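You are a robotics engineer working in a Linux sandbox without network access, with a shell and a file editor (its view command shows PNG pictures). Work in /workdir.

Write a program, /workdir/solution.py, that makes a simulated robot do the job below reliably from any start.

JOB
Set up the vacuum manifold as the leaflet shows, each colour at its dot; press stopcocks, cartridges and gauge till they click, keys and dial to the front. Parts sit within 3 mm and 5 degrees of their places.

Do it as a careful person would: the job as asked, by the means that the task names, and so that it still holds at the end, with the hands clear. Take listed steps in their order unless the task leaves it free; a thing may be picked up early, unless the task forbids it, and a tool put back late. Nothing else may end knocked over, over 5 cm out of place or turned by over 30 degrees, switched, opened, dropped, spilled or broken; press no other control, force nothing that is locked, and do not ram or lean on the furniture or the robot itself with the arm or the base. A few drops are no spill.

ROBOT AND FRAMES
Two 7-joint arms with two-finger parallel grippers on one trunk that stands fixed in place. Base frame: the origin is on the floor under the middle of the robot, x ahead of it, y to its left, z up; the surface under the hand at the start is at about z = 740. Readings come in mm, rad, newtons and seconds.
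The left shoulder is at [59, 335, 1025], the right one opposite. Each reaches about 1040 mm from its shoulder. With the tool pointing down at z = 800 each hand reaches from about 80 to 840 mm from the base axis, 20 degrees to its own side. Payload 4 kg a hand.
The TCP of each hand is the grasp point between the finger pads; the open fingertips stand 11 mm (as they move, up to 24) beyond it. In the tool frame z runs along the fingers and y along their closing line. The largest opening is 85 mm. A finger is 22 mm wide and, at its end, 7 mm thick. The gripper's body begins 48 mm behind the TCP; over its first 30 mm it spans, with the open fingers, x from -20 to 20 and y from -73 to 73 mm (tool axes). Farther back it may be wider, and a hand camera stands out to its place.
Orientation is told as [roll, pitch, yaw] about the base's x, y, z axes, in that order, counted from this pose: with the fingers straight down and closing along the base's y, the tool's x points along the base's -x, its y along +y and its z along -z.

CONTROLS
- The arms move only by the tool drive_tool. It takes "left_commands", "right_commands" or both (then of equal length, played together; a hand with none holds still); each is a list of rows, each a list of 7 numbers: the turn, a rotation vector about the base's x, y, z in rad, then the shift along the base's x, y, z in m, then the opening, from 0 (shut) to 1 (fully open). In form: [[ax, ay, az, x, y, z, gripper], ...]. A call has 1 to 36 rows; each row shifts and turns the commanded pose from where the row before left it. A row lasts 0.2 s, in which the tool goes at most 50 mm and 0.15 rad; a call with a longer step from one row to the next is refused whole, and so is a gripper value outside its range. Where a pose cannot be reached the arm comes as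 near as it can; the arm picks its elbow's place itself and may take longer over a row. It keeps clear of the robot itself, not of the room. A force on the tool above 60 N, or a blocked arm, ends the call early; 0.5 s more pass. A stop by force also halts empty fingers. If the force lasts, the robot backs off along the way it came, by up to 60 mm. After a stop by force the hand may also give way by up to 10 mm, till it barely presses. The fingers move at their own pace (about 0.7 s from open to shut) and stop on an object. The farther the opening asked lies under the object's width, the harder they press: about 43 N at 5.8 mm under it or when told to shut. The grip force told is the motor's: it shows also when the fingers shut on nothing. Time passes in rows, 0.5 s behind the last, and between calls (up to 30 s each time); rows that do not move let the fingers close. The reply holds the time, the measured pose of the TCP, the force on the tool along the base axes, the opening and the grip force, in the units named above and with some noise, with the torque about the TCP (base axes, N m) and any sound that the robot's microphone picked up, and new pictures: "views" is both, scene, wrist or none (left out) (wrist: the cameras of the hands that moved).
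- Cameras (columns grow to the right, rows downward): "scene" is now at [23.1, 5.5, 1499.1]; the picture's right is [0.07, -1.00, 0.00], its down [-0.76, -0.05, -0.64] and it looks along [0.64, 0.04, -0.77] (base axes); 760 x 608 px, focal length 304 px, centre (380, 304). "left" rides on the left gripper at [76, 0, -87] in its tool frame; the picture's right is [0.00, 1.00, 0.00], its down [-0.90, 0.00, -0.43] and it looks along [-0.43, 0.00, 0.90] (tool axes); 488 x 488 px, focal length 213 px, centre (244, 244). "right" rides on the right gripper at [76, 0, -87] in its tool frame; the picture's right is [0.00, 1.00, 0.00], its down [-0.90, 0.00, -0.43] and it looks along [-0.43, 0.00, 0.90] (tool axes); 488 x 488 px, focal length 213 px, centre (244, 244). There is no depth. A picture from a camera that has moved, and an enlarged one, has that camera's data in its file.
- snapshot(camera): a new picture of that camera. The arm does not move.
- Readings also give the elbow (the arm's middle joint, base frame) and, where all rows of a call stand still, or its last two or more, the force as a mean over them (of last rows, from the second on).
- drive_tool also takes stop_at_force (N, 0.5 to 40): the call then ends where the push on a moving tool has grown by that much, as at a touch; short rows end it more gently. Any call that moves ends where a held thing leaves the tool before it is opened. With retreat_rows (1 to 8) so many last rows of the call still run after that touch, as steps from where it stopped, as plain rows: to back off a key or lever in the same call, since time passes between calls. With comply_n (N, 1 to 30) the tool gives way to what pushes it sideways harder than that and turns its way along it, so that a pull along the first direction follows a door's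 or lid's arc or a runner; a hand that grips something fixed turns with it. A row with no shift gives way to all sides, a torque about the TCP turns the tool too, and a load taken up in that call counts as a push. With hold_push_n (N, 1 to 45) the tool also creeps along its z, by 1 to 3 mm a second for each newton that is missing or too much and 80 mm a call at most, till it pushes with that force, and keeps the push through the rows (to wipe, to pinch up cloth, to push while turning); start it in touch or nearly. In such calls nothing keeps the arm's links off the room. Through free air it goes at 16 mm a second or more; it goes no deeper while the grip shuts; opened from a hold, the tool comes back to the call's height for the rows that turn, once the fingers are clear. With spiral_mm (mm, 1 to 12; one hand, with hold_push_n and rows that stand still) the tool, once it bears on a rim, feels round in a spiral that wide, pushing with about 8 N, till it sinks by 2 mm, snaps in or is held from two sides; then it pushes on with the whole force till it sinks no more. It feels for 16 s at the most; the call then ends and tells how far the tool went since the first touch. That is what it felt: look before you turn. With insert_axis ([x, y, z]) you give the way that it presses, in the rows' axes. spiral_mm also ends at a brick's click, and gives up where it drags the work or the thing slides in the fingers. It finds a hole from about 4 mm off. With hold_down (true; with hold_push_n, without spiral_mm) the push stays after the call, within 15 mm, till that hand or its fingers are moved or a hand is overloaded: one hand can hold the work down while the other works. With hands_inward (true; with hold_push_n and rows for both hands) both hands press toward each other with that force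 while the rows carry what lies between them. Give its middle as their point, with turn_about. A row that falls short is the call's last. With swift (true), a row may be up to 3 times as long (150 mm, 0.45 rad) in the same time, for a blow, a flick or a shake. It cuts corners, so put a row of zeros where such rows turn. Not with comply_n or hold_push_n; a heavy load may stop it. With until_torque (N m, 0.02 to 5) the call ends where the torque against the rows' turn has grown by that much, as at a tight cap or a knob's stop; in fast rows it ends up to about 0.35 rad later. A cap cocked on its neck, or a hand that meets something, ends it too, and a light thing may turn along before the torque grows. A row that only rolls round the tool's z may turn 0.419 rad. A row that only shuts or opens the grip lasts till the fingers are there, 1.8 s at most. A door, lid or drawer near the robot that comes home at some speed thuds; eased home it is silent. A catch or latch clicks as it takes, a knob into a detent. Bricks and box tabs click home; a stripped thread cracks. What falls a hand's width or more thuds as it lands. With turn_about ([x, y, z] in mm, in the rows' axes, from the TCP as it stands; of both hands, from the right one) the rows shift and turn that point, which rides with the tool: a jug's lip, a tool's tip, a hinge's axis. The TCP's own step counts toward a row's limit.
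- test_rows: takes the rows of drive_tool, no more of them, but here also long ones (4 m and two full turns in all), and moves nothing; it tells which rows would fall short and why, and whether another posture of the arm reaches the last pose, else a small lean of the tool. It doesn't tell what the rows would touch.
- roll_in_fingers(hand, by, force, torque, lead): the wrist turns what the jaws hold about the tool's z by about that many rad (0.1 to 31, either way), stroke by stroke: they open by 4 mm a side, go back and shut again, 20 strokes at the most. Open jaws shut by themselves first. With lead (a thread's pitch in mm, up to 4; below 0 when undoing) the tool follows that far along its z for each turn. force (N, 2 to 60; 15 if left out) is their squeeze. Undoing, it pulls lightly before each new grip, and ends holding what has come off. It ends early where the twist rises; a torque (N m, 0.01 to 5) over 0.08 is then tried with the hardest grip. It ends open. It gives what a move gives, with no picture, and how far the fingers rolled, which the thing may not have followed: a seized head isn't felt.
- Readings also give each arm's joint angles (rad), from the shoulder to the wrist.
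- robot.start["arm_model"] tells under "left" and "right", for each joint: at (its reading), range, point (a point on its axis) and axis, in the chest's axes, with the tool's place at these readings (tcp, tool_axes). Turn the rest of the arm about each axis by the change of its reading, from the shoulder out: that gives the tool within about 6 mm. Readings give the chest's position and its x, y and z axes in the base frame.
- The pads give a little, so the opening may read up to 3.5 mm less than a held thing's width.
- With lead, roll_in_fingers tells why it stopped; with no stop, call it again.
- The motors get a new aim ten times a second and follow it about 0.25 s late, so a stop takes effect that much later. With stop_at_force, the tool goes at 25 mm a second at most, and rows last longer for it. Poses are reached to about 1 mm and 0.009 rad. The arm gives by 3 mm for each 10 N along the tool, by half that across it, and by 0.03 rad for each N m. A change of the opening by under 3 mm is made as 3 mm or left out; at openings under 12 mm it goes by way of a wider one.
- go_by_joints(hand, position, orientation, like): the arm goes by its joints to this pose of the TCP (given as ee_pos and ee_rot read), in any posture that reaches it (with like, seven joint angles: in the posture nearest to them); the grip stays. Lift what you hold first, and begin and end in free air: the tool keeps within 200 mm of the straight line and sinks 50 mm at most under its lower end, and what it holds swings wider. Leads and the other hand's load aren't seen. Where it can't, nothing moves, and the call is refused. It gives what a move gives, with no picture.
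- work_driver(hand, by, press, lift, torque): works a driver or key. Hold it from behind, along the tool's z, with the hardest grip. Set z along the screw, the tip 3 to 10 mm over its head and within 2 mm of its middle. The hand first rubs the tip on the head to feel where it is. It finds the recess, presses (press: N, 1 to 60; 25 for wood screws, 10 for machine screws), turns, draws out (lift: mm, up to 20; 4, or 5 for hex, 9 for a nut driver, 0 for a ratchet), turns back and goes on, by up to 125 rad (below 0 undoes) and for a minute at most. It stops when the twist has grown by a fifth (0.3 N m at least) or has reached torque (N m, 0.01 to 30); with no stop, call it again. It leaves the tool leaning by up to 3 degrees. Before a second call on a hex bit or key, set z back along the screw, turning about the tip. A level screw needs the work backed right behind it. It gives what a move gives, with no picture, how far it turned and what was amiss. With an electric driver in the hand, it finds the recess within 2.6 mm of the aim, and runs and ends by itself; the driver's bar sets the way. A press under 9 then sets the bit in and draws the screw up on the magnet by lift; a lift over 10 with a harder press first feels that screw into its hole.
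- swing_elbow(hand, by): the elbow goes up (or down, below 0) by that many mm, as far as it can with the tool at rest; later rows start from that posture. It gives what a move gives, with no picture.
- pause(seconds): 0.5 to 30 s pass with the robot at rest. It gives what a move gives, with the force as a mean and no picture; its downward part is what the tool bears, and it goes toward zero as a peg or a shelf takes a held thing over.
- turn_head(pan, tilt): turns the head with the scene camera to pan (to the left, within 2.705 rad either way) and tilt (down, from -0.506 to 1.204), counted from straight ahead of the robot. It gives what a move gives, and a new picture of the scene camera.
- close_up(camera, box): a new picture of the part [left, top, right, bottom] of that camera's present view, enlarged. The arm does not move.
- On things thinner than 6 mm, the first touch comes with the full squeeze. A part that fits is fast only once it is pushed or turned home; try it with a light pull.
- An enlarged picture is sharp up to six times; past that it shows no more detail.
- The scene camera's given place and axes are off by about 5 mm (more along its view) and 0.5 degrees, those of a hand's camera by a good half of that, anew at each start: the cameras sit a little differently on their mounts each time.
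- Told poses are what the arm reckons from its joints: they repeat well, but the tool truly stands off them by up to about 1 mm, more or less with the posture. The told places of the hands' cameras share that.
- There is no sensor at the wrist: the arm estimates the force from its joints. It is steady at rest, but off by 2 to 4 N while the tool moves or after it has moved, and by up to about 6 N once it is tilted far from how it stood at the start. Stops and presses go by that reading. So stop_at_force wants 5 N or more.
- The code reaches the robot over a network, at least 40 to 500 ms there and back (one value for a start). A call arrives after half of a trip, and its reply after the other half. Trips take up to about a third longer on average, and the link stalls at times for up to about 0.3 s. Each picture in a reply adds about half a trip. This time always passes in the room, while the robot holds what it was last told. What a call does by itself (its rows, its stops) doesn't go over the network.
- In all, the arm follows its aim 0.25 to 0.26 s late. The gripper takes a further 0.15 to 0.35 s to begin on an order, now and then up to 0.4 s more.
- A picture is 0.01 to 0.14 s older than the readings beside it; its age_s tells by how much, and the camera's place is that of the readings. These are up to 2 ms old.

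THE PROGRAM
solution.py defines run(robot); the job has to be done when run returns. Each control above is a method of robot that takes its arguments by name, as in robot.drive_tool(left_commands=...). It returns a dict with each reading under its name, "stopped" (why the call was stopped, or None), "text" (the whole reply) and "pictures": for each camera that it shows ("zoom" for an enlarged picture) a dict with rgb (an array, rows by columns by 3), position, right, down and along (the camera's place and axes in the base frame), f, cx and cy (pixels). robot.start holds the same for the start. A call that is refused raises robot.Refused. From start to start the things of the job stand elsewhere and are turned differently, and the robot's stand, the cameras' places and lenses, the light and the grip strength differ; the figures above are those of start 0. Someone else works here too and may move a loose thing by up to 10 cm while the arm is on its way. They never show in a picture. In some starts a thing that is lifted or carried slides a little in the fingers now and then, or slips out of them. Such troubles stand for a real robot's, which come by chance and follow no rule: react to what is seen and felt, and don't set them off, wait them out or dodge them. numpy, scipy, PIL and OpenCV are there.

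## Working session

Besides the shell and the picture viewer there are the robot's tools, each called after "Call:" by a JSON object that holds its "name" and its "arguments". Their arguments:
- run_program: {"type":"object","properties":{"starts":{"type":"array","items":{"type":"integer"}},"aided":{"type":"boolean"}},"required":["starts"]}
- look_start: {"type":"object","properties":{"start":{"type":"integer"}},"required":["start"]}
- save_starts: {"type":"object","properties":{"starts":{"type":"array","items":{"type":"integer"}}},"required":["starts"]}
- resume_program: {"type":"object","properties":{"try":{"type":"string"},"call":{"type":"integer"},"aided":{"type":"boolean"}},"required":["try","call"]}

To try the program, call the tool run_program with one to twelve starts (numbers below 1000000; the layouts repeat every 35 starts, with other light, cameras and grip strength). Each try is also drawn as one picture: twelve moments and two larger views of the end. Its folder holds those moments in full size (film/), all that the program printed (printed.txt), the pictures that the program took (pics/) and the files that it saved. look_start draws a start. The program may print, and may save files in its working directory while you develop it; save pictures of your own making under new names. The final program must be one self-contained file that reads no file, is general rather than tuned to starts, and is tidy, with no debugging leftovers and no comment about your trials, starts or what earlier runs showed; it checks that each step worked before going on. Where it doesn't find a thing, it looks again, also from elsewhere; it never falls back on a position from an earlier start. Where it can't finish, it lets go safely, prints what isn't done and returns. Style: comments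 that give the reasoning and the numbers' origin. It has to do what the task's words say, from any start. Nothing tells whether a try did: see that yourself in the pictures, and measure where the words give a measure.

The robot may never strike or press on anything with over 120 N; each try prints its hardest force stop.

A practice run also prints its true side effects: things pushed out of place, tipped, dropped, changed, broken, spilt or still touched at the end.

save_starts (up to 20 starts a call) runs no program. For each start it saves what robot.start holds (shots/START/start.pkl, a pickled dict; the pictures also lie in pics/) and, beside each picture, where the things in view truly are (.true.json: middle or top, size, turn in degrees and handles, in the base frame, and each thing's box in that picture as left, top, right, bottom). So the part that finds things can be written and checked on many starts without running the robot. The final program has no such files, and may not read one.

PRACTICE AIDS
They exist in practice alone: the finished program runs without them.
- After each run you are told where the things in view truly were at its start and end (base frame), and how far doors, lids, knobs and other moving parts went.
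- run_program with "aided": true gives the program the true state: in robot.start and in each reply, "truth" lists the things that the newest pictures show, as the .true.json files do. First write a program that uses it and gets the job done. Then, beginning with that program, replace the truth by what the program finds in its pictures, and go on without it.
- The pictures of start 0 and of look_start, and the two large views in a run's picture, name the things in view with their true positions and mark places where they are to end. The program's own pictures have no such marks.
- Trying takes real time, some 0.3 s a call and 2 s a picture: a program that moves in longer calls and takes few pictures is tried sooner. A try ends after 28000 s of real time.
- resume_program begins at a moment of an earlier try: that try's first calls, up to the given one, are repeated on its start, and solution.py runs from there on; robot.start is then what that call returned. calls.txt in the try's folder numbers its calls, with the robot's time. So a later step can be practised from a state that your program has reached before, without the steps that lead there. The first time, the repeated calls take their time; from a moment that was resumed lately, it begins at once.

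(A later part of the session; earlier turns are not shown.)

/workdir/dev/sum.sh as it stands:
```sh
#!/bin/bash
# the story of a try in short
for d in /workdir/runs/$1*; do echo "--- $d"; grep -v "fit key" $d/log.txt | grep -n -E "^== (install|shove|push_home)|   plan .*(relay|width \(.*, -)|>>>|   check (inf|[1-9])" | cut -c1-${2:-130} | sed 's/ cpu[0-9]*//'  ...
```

Call:
{"name": "run_program", "arguments": {"starts": [4,7,9,17,36,37,38,43,45,49], "aided": true}}

```text
start 4: the program ran to its end; ended at 1242 s after 718 calls; force stops 1, the hardest at 60 N; side effects: none; picture: runs/044_start4/film.png
truly, at the start (base frame, mm): manifold base middle [662.0, 186.0, 759.0], turned -95.0 degrees; red catch vial middle [919.0, -55.0, 766.0], turned -98.0 degrees; yellow catch vial middle [798.0, 254.0, 766.0], turned -178.0 degrees; green catch vial middle [757.0, 63.0, 766.0], turned -58.0 degrees; blue catch vial middle [554.0, 233.0, 766.0], turned -39.0 degrees; black catch vial middle [786.0, 340.0, 766.0], turned 155.0 degrees; glass chamber middle [508.0, 390.0, 775.0], turned 113.0 degrees; manifold top plate middle [745.0, 506.0, 754.0], turned -77.0 degrees; red luer stopcock middle [537.0, -60.0, 765.0], turned -62.0 degrees; red silica cartridge middle [708.0, -205.0, 780.0], turned -95.0 degrees; yellow luer stopcock middle [576.0, -134.0, 765.0], turned -62.0 degrees; yellow silica cartridge middle [716.0, -121.0, 780.0], turned -95.0 degrees; green luer stopcock middle [518.0, -22.0, 765.0], turned -62.0 degrees; green silica cartridge middle [720.0, -79.0, 780.0], turned -95.0 degrees; blue luer stopcock middle [596.0, -171.0, 765.0], turned -62.0 degrees; blue silica cartridge middle [724.0, -37.0, 780.0], turned -95.0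 degrees
truly, at the end (base frame, mm): manifold base middle [662.0, 186.0, 759.0], turned -95.0 degrees; glass chamber middle [663.0, 195.0, 789.0], turned 85.0 degrees; manifold top plate middle [663.0, 196.0, 833.0], turned -95.0 degrees; red luer stopcock middle [665.0, 284.0, 854.0], turned -96.0 degrees; red silica cartridge middle [670.0, 284.0, 894.0], turned -160.0 degrees; yellow luer stopcock middle [663.0, 250.0, 854.0], turned -95.0 degrees; yellow silica cartridge middle [667.0, 249.0, 894.0], turned 166.0 degrees; green luer stopcock middle [660.0, 216.0, 854.0], turned -96.0 degrees; green silica cartridge middle [665.0, 216.0, 894.0], turned -118.0 degrees; blue luer stopcock middle [657.0, 183.0, 854.0], turned -97.0 degrees; blue silica cartridge middle [662.0, 182.0, 894.0], turned -93.0 degrees; black luer stopcock middle [654.0, 149.0, 854.0], turned -96.0 degrees; black silica cartridge middle [659.0, 148.0, 894.0], turned 161.0 degrees; vacuum gauge middle [656.0, 106.0, 871.0], turned -94.0 degrees; stopcock block middle [569.0, -108.0, 748.0], turned -62.0 degrees; cartridge block middle [716.0, -121.0, 748.0], turned -95.0 degrees
the manifold is set up

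start 7: the program ran to its end; ended at 1401 s after 783 calls; force stops 1, the hardest at 60 N; side effects: none; picture: runs/044_start7/film.png
truly, at the start (base frame, mm): manifold base middle [490.0, 95.0, 759.0], turned 151.0 degrees; red catch vial middle [721.0, 23.0, 766.0], turned -121.0 degrees; yellow catch vial middle [805.0, 58.0, 766.0], turned -124.0 degrees; green catch vial middle [771.0, -30.0, 766.0], turned -173.0 degrees; blue catch vial middle [726.0, 241.0, 766.0], turned -90.0 degrees; black catch vial middle [767.0, 264.0, 766.0], turned -163.0 degrees; glass chamber middle [546.0, 381.0, 775.0], turned -62.0 degrees; manifold top plate middle [762.0, 453.0, 754.0], turned -2.0 degrees; red luer stopcock middle [566.0, -186.0, 765.0], turned -108.0 degrees; red silica cartridge middle [713.0, -320.0, 780.0], turned -74.0 degrees; yellow luer stopcock middle [540.0, -266.0, 765.0], turned -108.0 degrees; yellow silica cartridge middle [689.0, -239.0, 780.0], turned -74.0 degrees; green luer stopcock middle [579.0, -146.0, 765.0], turned -108.0 degrees; green silica cartridge middle [677.0, -199.0, 780.0], turned -74.0 degrees; blue luer stopcock middle [527.0, -306.0, 765.0], turned -108.0 degrees; blue silica cartridge middle [665.0, -158.0, 780.0], turned -74.0 degrees
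truly, at the end (base frame, mm): manifold base middle [491.0, 95.0, 759.0], turned 151.0 degrees; red catch vial middle [576.0, 47.0, 787.0], turned -136.0 degrees; yellow catch vial middle [547.0, 63.0, 787.0], turned 97.0 degrees; glass chamber middle [499.0, 90.0, 789.0], turned -29.0 degrees; manifold top plate middle [498.0, 90.0, 833.0], turned 151.0 degrees; red luer stopcock middle [577.0, 51.0, 854.0], turned 151.0 degrees; red silica cartridge middle [575.0, 46.0, 894.0], turned -29.0 degrees; yellow luer stopcock middle [548.0, 68.0, 854.0], turned 150.0 degrees; yellow silica cartridge middle [545.0, 63.0, 894.0], turned 108.0 degrees; green luer stopcock middle [518.0, 84.0, 854.0], turned 151.0 degrees; green silica cartridge middle [516.0, 80.0, 894.0], turned 106.0 degrees; blue luer stopcock middle [488.0, 101.0, 854.0], turned 150.0 degrees; blue silica cartridge middle [486.0, 96.0, 894.0], turned 107.0 degrees; black luer stopcock middle [459.0, 117.0, 854.0], turned 152.0 degrees; black silica cartridge middle [456.0, 113.0, 894.0], turned -27.0 degrees; vacuum gauge middle [419.0, 133.0, 871.0], turned 151.0 degrees
the chamber does not meet the rim of its place
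the chamber does not go in
moved: chamber
the blue cartridge does not go in
the manifold is set up

start 9: the program ran to its end; ended at 1219 s after 685 calls; force stops 0; side effects: none; picture: runs/044_start9/film.png
truly, at the start (base frame, mm): manifold base middle [646.0, 90.0, 759.0], turned -96.0 degrees; red catch vial middle [779.0, 24.0, 766.0], turned -148.0 degrees; yellow catch vial middle [784.0, -63.0, 766.0], turned -72.0 degrees; green catch vial middle [491.0, 120.0, 766.0], turned -46.0 degrees; blue catch vial middle [774.0, 186.0, 766.0], turned -152.0 degrees; black catch vial middle [758.0, 95.0, 766.0], turned 158.0 degrees; glass chamber middle [571.0, 412.0, 775.0], turned -66.0 degrees; manifold top plate middle [849.0, 309.0, 754.0], turned -86.0 degrees; red luer stopcock middle [565.0, -165.0, 765.0], turned -77.0 degrees; red silica cartridge middle [680.0, -345.0, 780.0], turned -90.0 degrees; yellow luer stopcock middle [584.0, -247.0, 765.0], turned -77.0 degrees; yellow silica cartridge middle [681.0, -261.0, 780.0], turned -90.0 degrees; green luer stopcock middle [556.0, -124.0, 765.0], turned -77.0 degrees; green silica cartridge middle [681.0, -219.0, 780.0], turned -90.0 degrees; blue luer stopcock middle [593.0, -288.0, 765.0], turned -77.0 degrees; blue silica cartridge middle [681.0, -177.0, 780.0], turned -90.0 degrees
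truly, at the end (base frame, mm): manifold base middle [646.0, 89.0, 759.0], turned -96.0 degrees; glass chamber middle [648.0, 99.0, 789.0], turned -96.0 degrees; manifold top plate middle [648.0, 100.0, 833.0], turned -96.0 degrees; red luer stopcock middle [653.0, 188.0, 854.0], turned -97.0 degrees; red silica cartridge middle [658.0, 187.0, 894.0], turned -111.0 degrees; yellow luer stopcock middle [649.0, 154.0, 854.0], turned -96.0 degrees; yellow silica cartridge middle [654.0, 153.0, 894.0], turned -95.0 degrees; green luer stopcock middle [645.0, 120.0, 854.0], turned -97.0 degrees; green silica cartridge middle [650.0, 120.0, 894.0], turned -120.0 degrees; blue luer stopcock middle [641.0, 86.0, 854.0], turned -96.0 degrees; blue silica cartridge middle [646.0, 86.0, 894.0], turned -101.0 degrees; black luer stopcock middle [637.0, 53.0, 854.0], turned -96.0 degrees; black silica cartridge middle [643.0, 52.0, 894.0], turned -95.0 degrees; vacuum gauge middle [638.0, 10.0, 871.0], turned -96.0 degrees; stopcock block middle [583.0, -221.0, 748.0], turned -77.0 degrees; cartridge block middle [681.0, -261.0, 748.0], turned -90.0 degrees
the plate slipped out of the fingers
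the plate slipped out of the fingers
the manifold is set up

start 17: the program ran to its end; ended at 1423 s after 678 calls; force stops 0; side effects: none; picture: runs/044_start17/film.png
truly, at the start (base frame, mm): manifold base middle [422.0, 64.0, 759.0], turned 170.0 degrees; red catch vial middle [453.0, -73.0, 766.0], turned 100.0 degrees; yellow catch vial middle [522.0, 209.0, 766.0], turned 73.0 degrees; green catch vial middle [801.0, -222.0, 766.0], turned -88.0 degrees; blue catch vial middle [660.0, 229.0, 766.0], turned -127.0 degrees; black catch vial middle [733.0, 113.0, 766.0], turned -151.0 degrees; glass chamber middle [411.0, 285.0, 775.0], turned 89.0 degrees; manifold top plate middle [676.0, 422.0, 754.0], turned 22.0 degrees; red luer stopcock middle [531.0, -128.0, 765.0], turned -85.0 degrees; red silica cartridge middle [623.0, -272.0, 780.0], turned -90.0 degrees; yellow luer stopcock middle [538.0, -212.0, 765.0], turned -85.0 degrees; yellow silica cartridge middle [623.0, -188.0, 780.0], turned -90.0 degrees; green luer stopcock middle [527.0, -86.0, 765.0], turned -85.0 degrees; green silica cartridge middle [623.0, -146.0, 780.0], turned -90.0 degrees; blue luer stopcock middle [542.0, -253.0, 765.0], turned -85.0 degrees; blue silica cartridge middle [623.0, -104.0, 780.0], turned -90.0 degrees
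truly, at the end (base frame, mm): manifold base middle [422.0, 64.0, 759.0], turned 170.0 degrees; glass chamber middle [431.0, 62.0, 789.0], turned -10.0 degrees; manifold top plate middle [430.0, 61.0, 833.0], turned 170.0 degrees; red luer stopcock middle [518.0, 51.0, 854.0], turned 171.0 degrees; red silica cartridge middle [517.0, 46.0, 894.0], turned -24.0 degrees; yellow luer stopcock middle [485.0, 57.0, 854.0], turned 169.0 degrees; yellow silica cartridge middle [484.0, 52.0, 894.0], turned 96.0 degrees; green luer stopcock middle [451.0, 63.0, 854.0], turned 171.0 degrees; green silica cartridge middle [450.0, 58.0, 894.0], turned 126.0 degrees; blue luer stopcock middle [418.0, 69.0, 854.0], turned 170.0 degrees; blue silica cartridge middle [417.0, 64.0, 894.0], turned 169.0 degrees; black luer stopcock middle [384.0, 75.0, 854.0], turned 170.0 degrees; black silica cartridge middle [383.0, 70.0, 894.0], turned 170.0 degrees; vacuum gauge middle [342.0, 77.0, 871.0], turned 170.0 degrees; stopcock block middle [541.0, -185.0, 748.0], turned -85.0 degrees; cartridge block middle [623.0, -188.0, 748.0], turned -90.0 degrees
the manifold is set up

start 36: the program ran to its end; ended at 1189 s after 691 calls; force stops 0; side effects: none; picture: runs/044_start36/film.png
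truly, at the start (base frame, mm): manifold base middle [438.0, 102.0, 759.0], turned 2.0 degrees; red catch vial middle [709.0, 159.0, 766.0], turned -130.0 degrees; yellow catch vial middle [755.0, 98.0, 766.0], turned -12.0 degrees; green catch vial middle [580.0, 246.0, 766.0], turned -110.0 degrees; blue catch vial middle [562.0, -40.0, 766.0], turned 173.0 degrees; black catch vial middle [624.0, 112.0, 766.0], turned 109.0 degrees; glass chamber middle [529.0, 348.0, 775.0], turned -170.0 degrees; manifold top plate middle [528.0, 532.0, 754.0], turned -159.0 degrees; red luer stopcock middle [458.0, -134.0, 765.0], turned -112.0 degrees; red silica cartridge middle [649.0, -266.0, 780.0], turned -92.0 degrees; yellow luer stopcock middle [427.0, -212.0, 765.0], turned -112.0 degrees; yellow silica cartridge middle [653.0, -182.0, 780.0], turned -92.0 degrees; green luer stopcock middle [474.0, -95.0, 765.0], turned -112.0 degrees; green silica cartridge middle [655.0, -140.0, 780.0], turned -92.0 degrees; blue luer stopcock middle [411.0, -251.0, 765.0], turned -112.0 degrees; blue silica cartridge middle [656.0, -98.0, 780.0], turned -92.0 degrees
truly, at the end (base frame, mm): manifold base middle [438.0, 102.0, 759.0], turned 2.0 degrees; glass chamber middle [428.0, 102.0, 789.0], turned -178.0 degrees; manifold top plate middle [427.0, 102.0, 833.0], turned 2.0 degrees; red luer stopcock middle [340.0, 95.0, 854.0], turned 3.0 degrees; red silica cartridge middle [339.0, 100.0, 894.0], turned -73.0 degrees; yellow luer stopcock middle [374.0, 96.0, 854.0], turned 2.0 degrees; yellow silica cartridge middle [373.0, 101.0, 894.0], turned -45.0 degrees; green luer stopcock middle [407.0, 97.0, 854.0], turned 2.0 degrees; green silica cartridge middle [407.0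, 102.0, 894.0], turned -92.0 degrees; blue luer stopcock middle [442.0, 98.0, 854.0], turned 2.0 degrees; blue silica cartridge middle [441.0, 103.0, 894.0], turned -41.0 degrees; black luer stopcock middle [476.0, 98.0, 854.0], turned 3.0 degrees; black silica cartridge middle [475.0, 104.0, 894.0], turned -178.0 degrees; vacuum gauge middle [517.0, 105.0, 871.0], turned 2.0 degrees; stopcock block middle [441.0, -190.0, 748.0], turned -112.0 degrees; cartridge block middle [653.0, -182.0, 748.0], turned -92.0 degrees
the manifold is set up

start 37: the program ran to its end; ended at 1120 s after 667 calls; force stops 0; side effects: none; picture: runs/044_start37/film.png
truly, at the start (base frame, mm): manifold base middle [505.0, 147.0, 759.0], turned 170.0 degrees; red catch vial middle [826.0, -83.0, 766.0], turned 5.0 degrees; yellow catch vial middle [688.0, 62.0, 766.0], turned -55.0 degrees; green catch vial middle [729.0, 72.0, 766.0], turned -12.0 degrees; blue catch vial middle [767.0, 120.0, 766.0], turned -83.0 degrees; black catch vial middle [815.0, 35.0, 766.0], turned 51.0 degrees; glass chamber middle [450.0, 312.0, 775.0], turned 175.0 degrees; manifold top plate middle [743.0, 364.0, 754.0], turned -72.0 degrees; red luer stopcock middle [633.0, -98.0, 765.0], turned -83.0 degrees; red silica cartridge middle [768.0, -295.0, 780.0], turned -82.0 degrees; yellow luer stopcock middle [644.0, -181.0, 765.0], turned -83.0 degrees; yellow silica cartridge middle [756.0, -211.0, 780.0], turned -82.0 degrees; green luer stopcock middle [628.0, -56.0, 765.0], turned -83.0 degrees; green silica cartridge middle [750.0, -170.0, 780.0], turned -82.0 degrees; blue luer stopcock middle [649.0, -223.0, 765.0], turned -83.0 degrees; blue silica cartridge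 middle [744.0, -128.0, 780.0], turned -82.0 degrees
truly, at the end (base frame, mm): manifold base middle [505.0, 147.0, 759.0], turned 170.0 degrees; glass chamber middle [515.0, 145.0, 789.0], turned 170.0 degrees; manifold top plate middle [514.0, 145.0, 833.0], turned 170.0 degrees; red luer stopcock middle [602.0, 135.0, 854.0], turned 170.0 degrees; red silica cartridge middle [601.0, 130.0, 894.0], turned -40.0 degrees; yellow luer stopcock middle [568.0, 140.0, 854.0], turned 171.0 degrees; yellow silica cartridge middle [567.0, 135.0, 894.0], turned -158.0 degrees; green luer stopcock middle [535.0, 146.0, 854.0], turned 170.0 degrees; green silica cartridge middle [533.0, 141.0, 894.0], turned -174.0 degrees; blue luer stopcock middle [501.0, 152.0, 854.0], turned 170.0 degrees; blue silica cartridge middle [500.0, 147.0, 894.0], turned -49.0 degrees; black luer stopcock middle [467.0, 158.0, 854.0], turned 173.0 degrees; black silica cartridge middle [467.0, 153.0, 894.0], turned -10.0 degrees; vacuum gauge middle [425.0, 160.0, 871.0], turned 170.0 degrees; stopcock block middle [646.0, -155.0, 748.0], turned -83.0 degrees; cartridge block middle [756.0, -211.0, 748.0], turned -82.0 degrees
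the manifold is set up

start 38: the program ran to its end; ended at 1110 s after 675 calls; force stops 0; side effects: none; picture: runs/044_start38/film.png
truly, at the start (base frame, mm): manifold base middle [662.0, 209.0, 759.0], turned -94.0 degrees; red catch vial middle [782.0, 311.0, 766.0], turned 153.0 degrees; yellow catch vial middle [792.0, -15.0, 766.0], turned 132.0 degrees; green catch vial middle [691.0, -290.0, 766.0], turned 162.0 degrees; blue catch vial middle [799.0, 367.0, 766.0], turned 141.0 degrees; black catch vial middle [557.0, 299.0, 766.0], turned -99.0 degrees; glass chamber middle [471.0, 540.0, 775.0], turned -123.0 degrees; manifold top plate middle [628.0, 524.0, 754.0], turned -84.0 degrees; red luer stopcock middle [540.0, 12.0, 765.0], turned -88.0 degrees; red silica cartridge middle [678.0, -218.0, 780.0], turned -82.0 degrees; yellow luer stopcock middle [543.0, -72.0, 765.0], turned -88.0 degrees; yellow silica cartridge middle [667.0, -135.0, 780.0], turned -82.0 degrees; green luer stopcock middle [538.0, 54.0, 765.0], turned -88.0 degrees; green silica cartridge middle [661.0, -94.0, 780.0], turned -82.0 degrees; blue luer stopcock middle [544.0, -114.0, 765.0], turned -88.0 degrees; blue silica cartridge middle [655.0, -52.0, 780.0], turned -82.0 degrees
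truly, at the end (base frame, mm): manifold base middle [662.0, 209.0, 759.0], turned -94.0 degrees; glass chamber middle [662.0, 220.0, 789.0], turned 87.0 degrees; manifold top plate middle [662.0, 220.0, 833.0], turned -93.0 degrees; red luer stopcock middle [662.0, 308.0, 854.0], turned -93.0 degrees; red silica cartridge middle [667.0, 307.0, 894.0], turned -75.0 degrees; yellow luer stopcock middle [660.0, 274.0, 854.0], turned -93.0 degrees; yellow silica cartridge middle [665.0, 274.0, 894.0], turned -78.0 degrees; green luer stopcock middle [658.0, 240.0, 854.0], turned -95.0 degrees; green silica cartridge middle [663.0, 240.0, 894.0], turned -108.0 degrees; blue luer stopcock middle [656.0, 206.0, 854.0], turned -94.0 degrees; blue silica cartridge middle [661.0, 206.0, 894.0], turned -63.0 degrees; black luer stopcock middle [654.0, 172.0, 854.0], turned -95.0 degrees; black silica cartridge middle [659.0, 172.0, 894.0], turned -108.0 degrees; vacuum gauge middle [657.0, 130.0, 871.0], turned -93.0 degrees; stopcock block middle [546.0, -46.0, 748.0], turned -88.0 degrees; cartridge block middle [666.0, -135.0, 748.0], turned -82.0 degrees
the manifold is set up

start 43: the program ran to its end; ended at 1592 s after 852 calls; force stops 0; side effects: none; picture: runs/044_start43/film.png
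truly, at the start (base frame, mm): manifold base middle [454.0, 194.0, 759.0], turned 169.0 degrees; red catch vial middle [730.0, 114.0, 766.0], turned 107.0 degrees; yellow catch vial middle [702.0, 152.0, 766.0], turned 110.0 degrees; green catch vial middle [692.0, 290.0, 766.0], turned 169.0 degrees; blue catch vial middle [677.0, 18.0, 766.0], turned -108.0 degrees; black catch vial middle [713.0, -34.0, 766.0], turned -150.0 degrees; glass chamber middle [441.0, 464.0, 775.0], turned -53.0 degrees; manifold top plate middle [687.0, 598.0, 754.0], turned 123.0 degrees; red luer stopcock middle [411.0, -62.0, 765.0], turned -80.0 degrees; red silica cartridge middle [571.0, -139.0, 780.0], turned -75.0 degrees; yellow luer stopcock middle [426.0, -145.0, 765.0], turned -80.0 degrees; yellow silica cartridge middle [549.0, -58.0, 780.0], turned -75.0 degrees; green luer stopcock middle [403.0, -21.0, 765.0], turned -80.0 degrees; green silica cartridge middle [538.0, -17.0, 780.0], turned -75.0 degrees; blue luer stopcock middle [434.0, -186.0, 765.0], turned -80.0 degrees; blue silica cartridge middle [528.0, 24.0, 780.0], turned -75.0 degrees
truly, at the end (base frame, mm): manifold base middle [454.0, 194.0, 759.0], turned 169.0 degrees; glass chamber middle [464.0, 192.0, 789.0], turned -11.0 degrees; manifold top plate middle [465.0, 192.0, 833.0], turned 169.0 degrees; red luer stopcock middle [552.0, 181.0, 854.0], turned 170.0 degrees; red silica cartridge middle [551.0, 176.0, 894.0], turned -116.0 degrees; yellow luer stopcock middle [519.0, 187.0, 854.0], turned 168.0 degrees; yellow silica cartridge middle [518.0, 182.0, 894.0], turned -118.0 degrees; green luer stopcock middle [485.0, 194.0, 854.0], turned 169.0 degrees; green silica cartridge middle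 [484.0, 189.0, 894.0], turned -147.0 degrees; blue luer stopcock middle [452.0, 200.0, 854.0], turned 170.0 degrees; blue silica cartridge middle [451.0, 195.0, 894.0], turned 63.0 degrees; black luer stopcock middle [418.0, 206.0, 854.0], turned 170.0 degrees; black silica cartridge middle [417.0, 201.0, 894.0], turned 94.0 degrees; vacuum gauge middle [376.0, 209.0, 871.0], turned 169.0 degrees; stopcock block middle [426.0, -120.0, 748.0], turned -80.0 degrees; cartridge block middle [550.0, -57.0, 748.0], turned -75.0 degrees
the blue cartridge does not go to its place held like this
the blue cartridge does not go to its place held like this
the blue cartridge does not go to its place held like this
the blue cartridge does not go to its place held like this
moved: blue cartridge
the manifold is set up

start 45: the program ran to its end; ended at 1262 s after 755 calls; force stops 0; side effects: none; picture: runs/044_start45/film.png
truly, at the start (base frame, mm): manifold base middle [584.0, 136.0, 759.0], turned -92.0 degrees; red catch vial middle [627.0, 357.0, 766.0], turned 52.0 degrees; yellow catch vial middle [742.0, -24.0, 766.0], turned -106.0 degrees; green catch vial middle [773.0, 237.0, 766.0], turned 122.0 degrees; blue catch vial middle [764.0, -140.0, 766.0], turned 170.0 degrees; black catch vial middle [468.0, 67.0, 766.0], turned 101.0 degrees; glass chamber middle [366.0, 449.0, 775.0], turned -163.0 degrees; manifold top plate middle [774.0, 417.0, 754.0], turned 150.0 degrees; red luer stopcock middle [437.0, -95.0, 765.0], turned -105.0 degrees; red silica cartridge middle [580.0, -249.0, 780.0], turned -82.0 degrees; yellow luer stopcock middle [416.0, -176.0, 765.0], turned -105.0 degrees; yellow silica cartridge middle [568.0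, -166.0, 780.0], turned -82.0 degrees; green luer stopcock middle [448.0, -54.0, 765.0], turned -105.0 degrees; green silica cartridge middle [562.0, -125.0, 780.0], turned -82.0 degrees; blue luer stopcock middle [405.0, -217.0, 765.0], turned -105.0 degrees; blue silica cartridge middle [557.0, -83.0, 780.0], turned -82.0 degrees
truly, at the end (base frame, mm): manifold base middle [584.0, 136.0, 759.0], turned -92.0 degrees; glass chamber middle [585.0, 146.0, 789.0], turned 88.0 degrees; manifold top plate middle [585.0, 147.0, 833.0], turned -92.0 degrees; red luer stopcock middle [583.0, 235.0, 854.0], turned -93.0 degrees; red silica cartridge middle [588.0, 235.0, 894.0], turned -78.0 degrees; yellow luer stopcock middle [582.0, 201.0, 854.0], turned -93.0 degrees; yellow silica cartridge middle [587.0, 200.0, 894.0], turned 178.0 degrees; green luer stopcock middle [581.0, 167.0, 854.0], turned -93.0 degrees; green silica cartridge middle [586.0, 167.0, 894.0], turned -48.0 degrees; blue luer stopcock middle [579.0, 133.0, 854.0], turned -94.0 degrees; blue silica cartridge middle [584.0, 133.0, 894.0], turned -32.0 degrees; black luer stopcock middle [578.0, 100.0, 854.0], turned -101.0 degrees; black silica cartridge middle [583.0, 99.0, 894.0], turned 0.0 degrees; vacuum gauge middle [581.0, 57.0, 871.0], turned -91.0 degrees; stopcock block middle [427.0, -149.0, 748.0], turned -105.0 degrees; cartridge block middle [568.0, -166.0, 748.0], turned -82.0 degrees
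the black stopcock does not meet the rim of its place
not done: black stopcock

start 49: the program ran to its end; ended at 1430 s after 789 calls; force stops 0; side effects: none; picture: runs/044_start49/film.png
truly, at the start (base frame, mm): manifold base middle [490.0, 239.0, 759.0], turned 167.0 degrees; red catch vial middle [710.0, -25.0, 766.0], turned -50.0 degrees; yellow catch vial middle [716.0, 124.0, 766.0], turned 73.0 degrees; green catch vial middle [679.0, -124.0, 766.0], turned -165.0 degrees; blue catch vial middle [790.0, 475.0, 766.0], turned 66.0 degrees; black catch vial middle [635.0, 67.0, 766.0], turned -52.0 degrees; glass chamber middle [495.0, 543.0, 775.0], turned 108.0 degrees; manifold top plate middle [642.0, 501.0, 754.0], turned -97.0 degrees; red luer stopcock middle [423.0, -59.0, 765.0], turned -63.0 degrees; red silica cartridge middle [606.0, -168.0, 780.0], turned -85.0 degrees; yellow luer stopcock middle [461.0, -134.0, 765.0], turned -63.0 degrees; yellow silica cartridge middle [598.0, -85.0, 780.0], turned -85.0 degrees; green luer stopcock middle [404.0, -22.0, 765.0], turned -63.0 degrees; green silica cartridge middle [594.0, -43.0, 780.0], turned -85.0 degrees; blue luer stopcock middle [480.0, -172.0, 765.0], turned -63.0 degrees; blue silica cartridge middle [590.0, -1.0, 780.0], turned -85.0 degrees
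truly, at the end (base frame, mm): manifold base middle [490.0, 239.0, 759.0], turned 167.0 degrees; glass chamber middle [500.0, 237.0, 789.0], turned -13.0 degrees; manifold top plate middle [500.0, 236.0, 833.0], turned 167.0 degrees; red luer stopcock middle [587.0, 222.0, 854.0], turned 167.0 degrees; red silica cartridge middle [586.0, 217.0, 894.0], turned 35.0 degrees; yellow luer stopcock middle [554.0, 229.0, 854.0], turned 168.0 degrees; yellow silica cartridge middle [553.0, 224.0, 894.0], turned -138.0 degrees; green luer stopcock middle [521.0, 237.0, 854.0], turned 168.0 degrees; green silica cartridge middle [520.0, 232.0, 894.0], turned 154.0 degrees; blue luer stopcock middle [488.0, 244.0, 854.0], turned 167.0 degrees; blue silica cartridge middle [487.0, 239.0, 894.0], turned 167.0 degrees; black luer stopcock middle [454.0, 252.0, 854.0], turned 170.0 degrees; black silica cartridge middle [454.0, 247.0, 894.0], turned 9.0 degrees; vacuum gauge middle [413.0, 256.0, 871.0], turned 167.0 degrees; stopcock block middle [454.0, -110.0, 748.0], turned -64.0 degrees; cartridge block middle [597.0, -85.0, 748.0], turned -85.0 degrees
the yellow cartridge does not go in
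the yellow cartridge does not go in
the manifold is set up
```

```bash
cd /workdir && dev/sum.sh 044_start45 && grep -n "== install black stopcock" runs/044_start45/log.txt; awk '/== install black stopcock/{f=1} f{print NR": "$0; n++} n>150{exit}' runs/044_start45/log.txt | cut -c1-200
```

```text
--- /workdir/runs/044_start45
 1 676:== install yellow stopcock
 2 679:   plan right cost 7.2 width (13.6, 21) spot (0, 0, 25.8) lean 8 relay [455. -57. 748.] tilt 0
 1 699:   plan right cost 6.5 width (13.6, 21) spot (0, 0, 25.8) lean 8 relay [444. -98. 748.] tilt 0
 1 797:== install black stopcock
 1 885:>>> the black stopcock does not meet the rim of its place
 1 980:   check 1.41
 1 981:== install blue stopcock
 1 984:   plan right cost 9.8 width (13.6, 21) spot (0, 0, 25.8) lean 38 relay [441. -97. 748.] tilt 0
 1 994:   plan left cost 9.8 width (13.6, 21) spot (0, 0, 25.8) lean 38 relay [441. -97. 748.] tilt 0
 1 1009:   plan left cost 6.9 width (13.6, 21) spot (0, 0, 25.8) lean 38 relay [441. -97. 748.] tilt 0
 1 1195:== install black cartridge
 1 1284:== push_home black cartridge
 1 1472:== install yellow cartridge
 1 1548:== push_home yellow cartridge
 1 1579:== install red cartridge
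 1 1658:>>> not done: black stopcock
797:== install black stopcock cpu80
797: == install black stopcock cpu80
798: == pick black stopcock cpu80
799: == plan black stopcock cpu80
800:    plan left cost 0.1 width (13.6, 18.5) spot (0, 0, 12) lean 8 direct
801: 365 t638 l drive 16 [-155.  -335.5  -88.9] at [426.6, -137.0, 825.0] F [-2.2, -1.3, 2.4] w 18.4 0.2 q [0.869, 0.822, -0.141, 1.37, 0.25, 0.871, -0.866]
802: 366 snapshot {'camera': 'left'}
803:    fit black stopcock q0.76 d [ 0.   3.5 -0. ] [0.  0.  9.9] at [ 431.3 -134.1  748.5] -94.2 
804:    search black stopcock 121 0.14 [ 428.2 -130.7  748.5]
805:    fit black stopcock q0.38 d [-0.3  1.7  0. ] [0. 0. 0.] at [ 427.9 -129.   748.5] -104.0 
806: 367 close_up {'camera': 'left', 'box': [162, 178, 324, 340]}
807: == plan black stopcock cpu81
808:    plan left cost 0.1 width (13.6, 18.5) spot (0, 0, 12) lean 8 direct
809: 368 t641 l drive 5 [ 1.5  3.6 -6.9] at [428.5, -132.8, 818.2] F [-1.8, -1.8, 2.9] w 18.4 0.1
810: 369 close_up {'camera': 'left', 'box': [167, 183, 329, 345]}
811:    fit black stopcock q0.95 d [ 0.8  0.1 -0. ] [ 0.   0.  -0.2] at [ 432.1 -134.   748.5] -104.4 
812: 370 t643 l drive 7 [  0.   0. -32.] at [428.2, -132.7, 785.3] F [-0.2, -0.3, 2.8] w 18.4 0.1
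813: 371 t644 l drive 1 [ 0.8 -0.6  0.9] at [429.1, -132.9, 786.7] F [-1.4, 0.8, 2.0] w 18.4 0.1
814: 372 t645 l drive 1 [0. 0. 0.] at [429.0, -132.9, 786.5] F [-0.8, 0.3, 2.2] w 13.6 35.8
815: 373 close_up {'camera': 'left', 'box': [167, 203, 329, 365]}
816:    fit black stopcock q0.64 d [-0.2  1.1  0. ] [-0.   0.   1.2] at [ 432.  -132.6  748.5] -103.2 
817: 374 t647 l drive 3 [ 0.  0. 12.] at [428.9, -133.0, 798.9] F [-0.3, 1.3, 0.3] w 13.6 35.4
818: == plan black stopcock cpu81
819:    plan left cost 0.0 width (13.6, 18.5) spot (0, 0, 12) lean 8 direct
820: == approach left cpu81
821: 375 t652 l drive 22 [157.5 229.   99.1] at [586.9, 95.3, 897.7] F [-1.5, 1.2, 2.6] w 13.6 35.8 q [0.367, 0.681, -0.134, 1.386, 0.166, 0.967, -0.501]
822: 376 close_up {'camera': 'left', 'box': [163, 188, 325, 350]}
823:    fit plate q0.62 d [-0.6  0.3 -0. ] [ 0.   0.  -0.1] at [584.5 145.2 819. ] -91.8 | err [0.5 0.2 0. ] yaw 0 tilt 0/0
824:    search plate 21 0.29 [584.2 144.8 819. ]
825:    fit plate q0.62 d [ 0.4  0.3 -0. ] [ 0.   0.  -0.1] at [584.5 145.2 819. ] -91.8 | err [0.5 0.2 0. ] yaw 0 tilt 0/0
826: == feel left cpu81
827:    rim [585.7  96.3 883. ]
828: 377 t653 l drive 1 [-1.3  1.   0. ] at [584.8, 96.7, 897.7] F [-0.5, 0.9, 2.5] w 13.6 36.1
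829: 378 t654 l drive 1 [ 0.8 -0.4  0. ] at [585.7, 97.0, 897.3] F [-0.3, -0.4, 3.1] w 13.6 35.5
830: 379 t657 l drive 13 [  0.    0.  -26.3] at [586.1, 96.0, 882.8] F [-1.3, -1.2, 2.2] w 13.6 35.8 q [0.372, 0.693, -0.126, 1.417, 0.173, 0.918, -0.511] stopped in row 11 (left hand): the force on t
831:    rim [580.2  96.5 882.8]
832: 380 t658 l drive 2 [0. 0. 4.] at [586.0, 95.9, 886.8] F [-2.0, 0.3, -1.2] w 13.6 35.7
833: 381 close_up {'camera': 'left', 'box': [164, 190, 326, 352]}
834:    fit plate q0.61 d [-0.2  0.1 -0.1] [0.  0.  0.2] at [584.3 145.2 818.9] -91.6 | err [ 0.3  0.2 -0. ] yaw 0 tilt 0/0
835:    search plate 21 0.28 [584.5 145.2 819. ]
836:    fit plate q0.62 d [-0.1  0.  -0.1] [0.  0.  0.2] at [584.4 145.2 818.9] -91.7 | err [ 0.4  0.2 -0. ] yaw 0 tilt 0/0
837:    fit black stopcock q0.75 d [ 0.4  0.3 -0. ] [-0.  -0.2  0.5] at [589.4  97.1 849. ] -91.3 
838:    fit black stopcock q0.75 d [ 0.4  0.3 -0. ] [-0.  -0.2  0.5] at [589.4  97.1 849. ] -91.3 
839:    fit black stopcock q0.75 d [ 0.5  0.3 -0. ] [-0.  -0.4  0.5] at [589.5  97.1 849. ] -91.3 
840: == approach left cpu82
841: 382 t661 l drive 10 [-11.8   2.   11.1] at [573.9, 98.2, 897.8] F [-2.0, -0.3, 0.1] w 13.6 36.6
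842: 383 close_up {'camera': 'left', 'box': [162, 180, 324, 342]}
843:    fit plate q0.57 d [ 0.4 -0.6 -0.1] [0.  0.  0.1] at [584.8 144.6 818.9] -91.5 | err [ 0.8 -0.4 -0. ] yaw 0 tilt 0/0
844:    search plate 21 0.33 [584.4 145.2 819. ]
845:    fit plate q0.57 d [ 0.4 -0.6 -0. ] [0.  0.  0.1] at [584.8 144.6 819. ] -91.5 | err [ 0.8 -0.4 -0. ] yaw 0 tilt 0/0
846: == feel left cpu83
847:    rim [574.8  97.4 882.8]
848: 384 t663 l drive 1 [ 0.9 -0.9  0. ] at [575.2, 97.1, 897.9] F [-2.0, -0.4, -0.2] w 13.6 35.8
849: 385 t665 l drive 14 [  0.    0.  -27.1] at [575.1, 97.8, 882.9] F [-1.8, -0.7, 3.9] w 13.6 35.8 q [0.248, 0.688, -0.283, 1.454, 0.216, 0.904, -0.052] stopped in row 11 (left hand): the force on t
850:    rim [580.3  97.2 882.9]
851: 386 t666 l drive 2 [0. 0. 4.] at [575.2, 97.6, 887.3] F [-2.5, -1.5, 0.2] w 13.6 36.3
852: 387 close_up {'camera': 'left', 'box': [163, 182, 325, 344]}
853:    fit plate q0.52 d [ 0.1  0.4 -0. ] [ 0.   0.  -0.1] at [584.9 145.  819. ] -91.6 | err [ 0.9 -0.  -0. ] yaw 0 tilt 0/0
854:    search plate 21 0.29 [582.8 145.6 819. ]
855:    fit plate q0.53 d [ 2.1 -0.6 -0. ] [ 0.   0.  -1.6] at [584.9 145.  819. ] -91.6 | err [ 0.9 -0.  -0. ] yaw 0 tilt 0/0
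856:    fit black stopcock q0.61 d [-0.   0.5  0. ] [-0.1 -0.2  0.9] at [578.4  97.7 849.4] -90.6 
857:    fit black stopcock q0.55 d [-0.   0.4  0. ] [-0.1 -0.1  1.7] at [578.4  97.7 849.4] -89.7 
858:    fit black stopcock q0.56 d [0.1 0.4 0. ] [-0.2 -0.4  3.2] at [578.5  97.7 849.4] -88.2 
859: == approach left cpu83
860: 388 t669 l drive 7 [10.7 -0.1 10.7] at [586.4, 96.8, 897.6] F [-1.4, -0.6, 0.2] w 13.6 35.8
861: 389 close_up {'camera': 'left', 'box': [170, 191, 332, 353]}
862:    fit plate q0.42 d [-0.9  0.1 -0.1] [0.  0.  0.6] at [584.1 145.  818.9] -91.0 | err [ 0.1  0.  -0.1] yaw 1 tilt 0/0
863:    search plate 21 0.25 [586.9 145.  819. ]
864:    fit plate q0.42 d [-2.8  0.1 -0.1] [0.  0.  2.1] at [584.1 145.  818.9] -91.0 | err [ 0.1  0.  -0.1] yaw 1 tilt 0/0
865: 390 t672 l drive 7 [-51.5  -1.9  35.4] at [534.1, 95.5, 933.7] F [-0.8, 1.3, 0.7] w 13.6 36.0
866: 391 snapshot {'camera': 'left'}
867:    fit plate q0.91 d [-0.3 -0.2 -0. ] [ 0.  0. -0.] at [584.7 144.8 819. ] -91.6 | err [ 0.7 -0.2  0. ] yaw 0 tilt 0/0
868: 392 t674 l drive 7 [ 51.6   1.8 -35.7] at [586.0, 98.0, 896.9] F [-1.9, -0.1, 0.4] w 13.6 35.5
869: 393 close_up {'camera': 'left', 'box': [172, 190, 334, 352]}
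870:    fit plate q0.46 d [-0.4  0.2 -0.1] [0.  0.  0.6] at [584.3 145.  818.9] -91.1 | err [ 0.3  0.  -0.1] yaw 1 tilt 0/0
871:    search plate 21 0.26 [586.7 145.8 819. ]
872:    fit plate q0.47 d [-2.4 -0.8 -0.1] [0.  0.  2.1] at [584.3 145.  818.9] -91.1 | err [ 0.3 -0.  -0.1] yaw 1 tilt 0/0
873: == feel left cpu85
874:    rim [585.8  97.6 882.9]
875: 394 t678 l drive 13 [  0.   0. -26.] at [585.7, 97.5, 882.5] F [-1.4, 2.1, 2.1] w 13.6 35.7 q [0.201, 0.719, -0.339, 1.408, 0.234, 0.932, 0.162] stopped in row 10 (left hand): the force on the to
876:    rim [580.3  97.7 882.5]
877: 395 t679 l drive 2 [0. 0. 4.] at [586.0, 97.3, 886.7] F [-2.4, 1.4, -1.7] w 13.6 35.9
878: 396 close_up {'camera': 'left', 'box': [171, 193, 333, 355]}
879:    fit plate q0.40 d [ 0.1  0.3 -0.1] [ 0.  0. -0.] at [584.4 145.2 818.9] -91.1 | err [ 0.4  0.2 -0.1] yaw 1 tilt 0/0
880:    search plate 21 0.24 [584.3 145.  819. ]
881:    fit plate q0.41 d [ 0.3  0.2 -0.1] [ 0.   0.  -0.2] at [584.6 145.2 818.9] -91.2 | err [ 0.6  0.2 -0.1] yaw 1 tilt 0/0
882: 397 t681 l drive 7 [-51.8  -2.3  46.3] at [533.4, 95.0, 933.2] F [-1.6, 0.5, -0.7] w 13.6 35.7
883: 398 snapshot {'camera': 'left'}
884:    fit plate q0.91 d [ 0.6 -0.3 -0. ] [ 0.   0.  -0.6] at [584.8 144.7 819. ] -91.7 | err [ 0.8 -0.3 -0. ] yaw 0 tilt 0/0
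885: >>> the black stopcock does not meet the rim of its place
886: == plan black stopcock cpu86
887:    plan left cost 0.0 width (13.6, 18.5) spot (0, 0, 12) lean 7 direct
888: == approach left cpu86
889: 399 t684 l drive 7 [ 52.4   2.2 -35.7] at [586.9, 97.6, 897.0] F [-2.6, -0.5, 0.6] w 13.6 35.7
890: 400 close_up {'camera': 'left', 'box': [171, 191, 333, 353]}
891:    fit plate q0.47 d [-0.6  0.5 -0.1] [0.  0.  0.6] at [584.2 145.1 818.9] -91.1 | err [ 0.2  0.1 -0.1] yaw 1 tilt 0/0
892:    search plate 21 0.25 [584.8 145.7 819. ]
893:    fit plate q0.47 d [-0.6 -0.5 -0.1] [0.  0.  0.6] at [584.2 145.1 818.9] -91.1 | err [ 0.2  0.1 -0.1] yaw 1 tilt 0/0
894: == feel left cpu86
895:    rim [585.7  97.7 882.5]
896: 401 t685 l drive 1 [-1.1  0.1  0. ] at [585.5, 97.5, 897.3] F [-2.7, 0.2, 1.8] w 13.6 35.3
897: 402 t688 l drive 13 [  0.    0.  -26.8] at [585.8, 97.7, 882.5] F [-2.8, -2.4, 3.7] w 13.6 35.5 q [0.208, 0.716, -0.326, 1.412, 0.225, 0.927, 0.161] stopped in row 10 (left hand): the force on th
898:    rim [580.2  97.8 882.5]
899: 403 t689 l drive 2 [0. 0. 4.] at [585.6, 97.4, 887.1] F [-1.9, -1.8, 1.2] w 13.6 36.0
900: 404 close_up {'camera': 'left', 'box': [171, 192, 333, 354]}
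901:    fit plate q0.41 d [ 0.3 -0.1 -0.1] [ 0.   0.  -0.3] at [584.5 145.  818.9] -91.3 | err [ 0.5 -0.  -0.1] yaw 1 tilt 0/0
902:    search plate 21 0.26 [584.2 145.1 819. ]
903:    fit plate q0.43 d [ 0.4 -0.1 -0.1] [ 0.   0.  -0.4] at [584.6 145.  818.9] -91.4 | err [ 0.6 -0.  -0.1] yaw 1 tilt 0/0
904: 405 t692 l drive 7 [-51.4  -2.3  45.9] at [533.9, 95.4, 932.3] F [-3.0, -0.5, -0.9] w 13.6 35.9
905: 406 snapshot {'camera': 'left'}
906:    fit plate q0.91 d [-0.4 -0.2 -0. ] [ 0.   0.  -0.6] at [583.8 144.9 819. ] -91.6 | err [-0.2 -0.1 -0. ] yaw 0 tilt 0/0
907: == approach left cpu87
908: 407 t694 l drive 7 [ 39.9   2.4 -34.7] at [574.1, 97.5, 897.1] F [-0.3, 0.6, 2.2] w 13.6 35.7
909: 408 close_up {'camera': 'left', 'box': [162, 185, 324, 347]}
910:    fit plate q0.58 d [ 0.9  0.2 -0.1] [0.  0.  0.1] at [584.7 145.1 818.9] -91.5 | err [ 0.7  0.1 -0.1] yaw 0 tilt 0/0
911:    search plate 21 0.29 [584.8 144.9 819. ]
912:    fit plate q0.59 d [-0.1  0.2 -0.1] [0.  0.  0.1] at [584.7 145.1 818.9] -91.5 | err [ 0.7  0.1 -0.1] yaw 0 tilt 0/0
913: == feel left cpu87
914:    rim [574.8  98.  882.5]
915: 409 t695 l drive 1 [0.7 0.5 0. ] at [575.1, 97.6, 897.6] F [-0.6, 0.9, 2.1] w 13.6 35.5
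916: 410 t698 l drive 14 [  0.    0.  -27.1] at [574.6, 97.9, 882.6] F [-1.3, -0.9, 1.8] w 13.6 35.8 q [0.213, 0.696, -0.323, 1.447, 0.218, 0.913, 0.162] stopped in row 12 (left hand): the force on th
917:    rim [580.3  97.8 882.6]
918: 411 t699 l drive 2 [0. 0. 4.] at [574.4, 98.0, 886.2] F [-1.0, -1.6, -0.7] w 13.6 35.7
919: 412 close_up {'camera': 'left', 'box': [159, 186, 321, 348]}
920:    fit plate q0.60 d [ 0.5 -0.2 -0.1] [ 0.   0.  -0.1] at [585.2 144.9 818.9] -91.6 | err [ 1.2 -0.1 -0.1] yaw 0 tilt 0/0
921:    search plate 21 0.30 [585.7 146.1 819. ]
922:    fit plate q0.59 d [-0.5 -1.2 -0.1] [0.  0.  1.5] at [585.2 144.9 818.9] -91.6 | err [ 1.2 -0.1 -0.1] yaw 0 tilt 0/0
923:    fit black stopcock q0.56 d [ 0.2 -0.5  0. ] [-0.1 -0.1  0. ] at [577.7  97.  848.6] -91.5 
924:    fit black stopcock q0.56 d [ 0.2 -0.5  0. ] [-0.1 -0.2 -0. ] at [577.7  97.  848.6] -91.5 
925:    fit black stopcock q0.58 d [ 0.3 -0.6  0. ] [-0.3 -0.4 -0. ] at [577.8  97.  848.6] -91.5 
926: == approach left cpu88
927: 413 t702 l drive 7 [11.6 -0.9 11.5] at [586.5, 97.1, 897.7] F [-3.2, 0.6, 1.9] w 13.6 35.5
928: 414 close_up {'camera': 'left', 'box': [169, 188, 331, 350]}
929:    fit plate q0.55 d [-0.4  0.1 -0.2] [0. 0. 0.] at [584.8 144.9 818.8] -91.6 | err [ 0.8 -0.1 -0.2] yaw 0 tilt 0/0
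930:    search plate 21 0.28 [590.2 144.9 819. ]
931:    fit plate q0.52 d [-5.4  0.1 -0.2] [0. 0. 3.] at [584.8 145.  818.8] -91.6 | err [ 0.8 -0.  -0.1] yaw 0 tilt 0/0
932: == feel left cpu89
933:    rim [585.7  97.2 882.6]
934: 415 t704 l drive 1 [-0.8  0.1  0. ] at [585.4, 96.8, 898.2] F [-1.9, 1.3, 1.5] w 13.6 35.7
935: 416 t706 l drive 14 [  0.    0.  -27.6] at [585.2, 97.2, 882.5] F [0.2, -0.7, 4.2] w 13.6 35.6 q [0.276, 0.705, -0.237, 1.41, 0.192, 0.929, -0.058] stopped in row 11 (left hand): the force on the
936:    rim [580.2  97.3 882.5]
937: 417 t707 l drive 2 [0. 0. 4.] at [585.3, 97.1, 886.9] F [-1.2, 0.3, 0.0] w 13.6 35.3
938: 418 close_up {'camera': 'left', 'box': [170, 189, 332, 351]}
939:    fit plate q0.52 d [-0.3  0.5 -0.1] [0.  0.  0.1] at [584.5 145.4 818.9] -91.4 | err [ 0.5  0.4 -0.1] yaw 1 tilt 0/0
940:    search plate 21 0.26 [584.8 144.9 819. ]
941:    fit plate q0.52 d [-0.3  0.5 -0.1] [0.  0.  0.1] at [584.5 145.4 818.9] -91.4 | err [ 0.5  0.4 -0.1] yaw 1 tilt 0/0
942:    fit black stopcock q0.70 d [-0.1  0.3  0. ] [-0.2 -0.3  1.1] at [588.5  97.4 849.4] -90.4 
943:    fit black stopcock q0.73 d [-0.2  0.3 -0. ] [-0.1 -0.2  1.1] at [588.5  97.4 849.4] -90.5 
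944:    fit black stopcock q0.74 d [ 0.   0.2 -0. ] [-0.4 -0.7  1.1] at [588.7  97.3 849.4] -90.5 
945: == enter left cpu89
946:    rim [580.3  97.4 882.6]
947: 419 t709 l drive 1 [-5.   0.3 -1.4] at [580.0, 97.7, 884.7] F [-0.8, -1.0, 1.4] w 13.6 35.7
```

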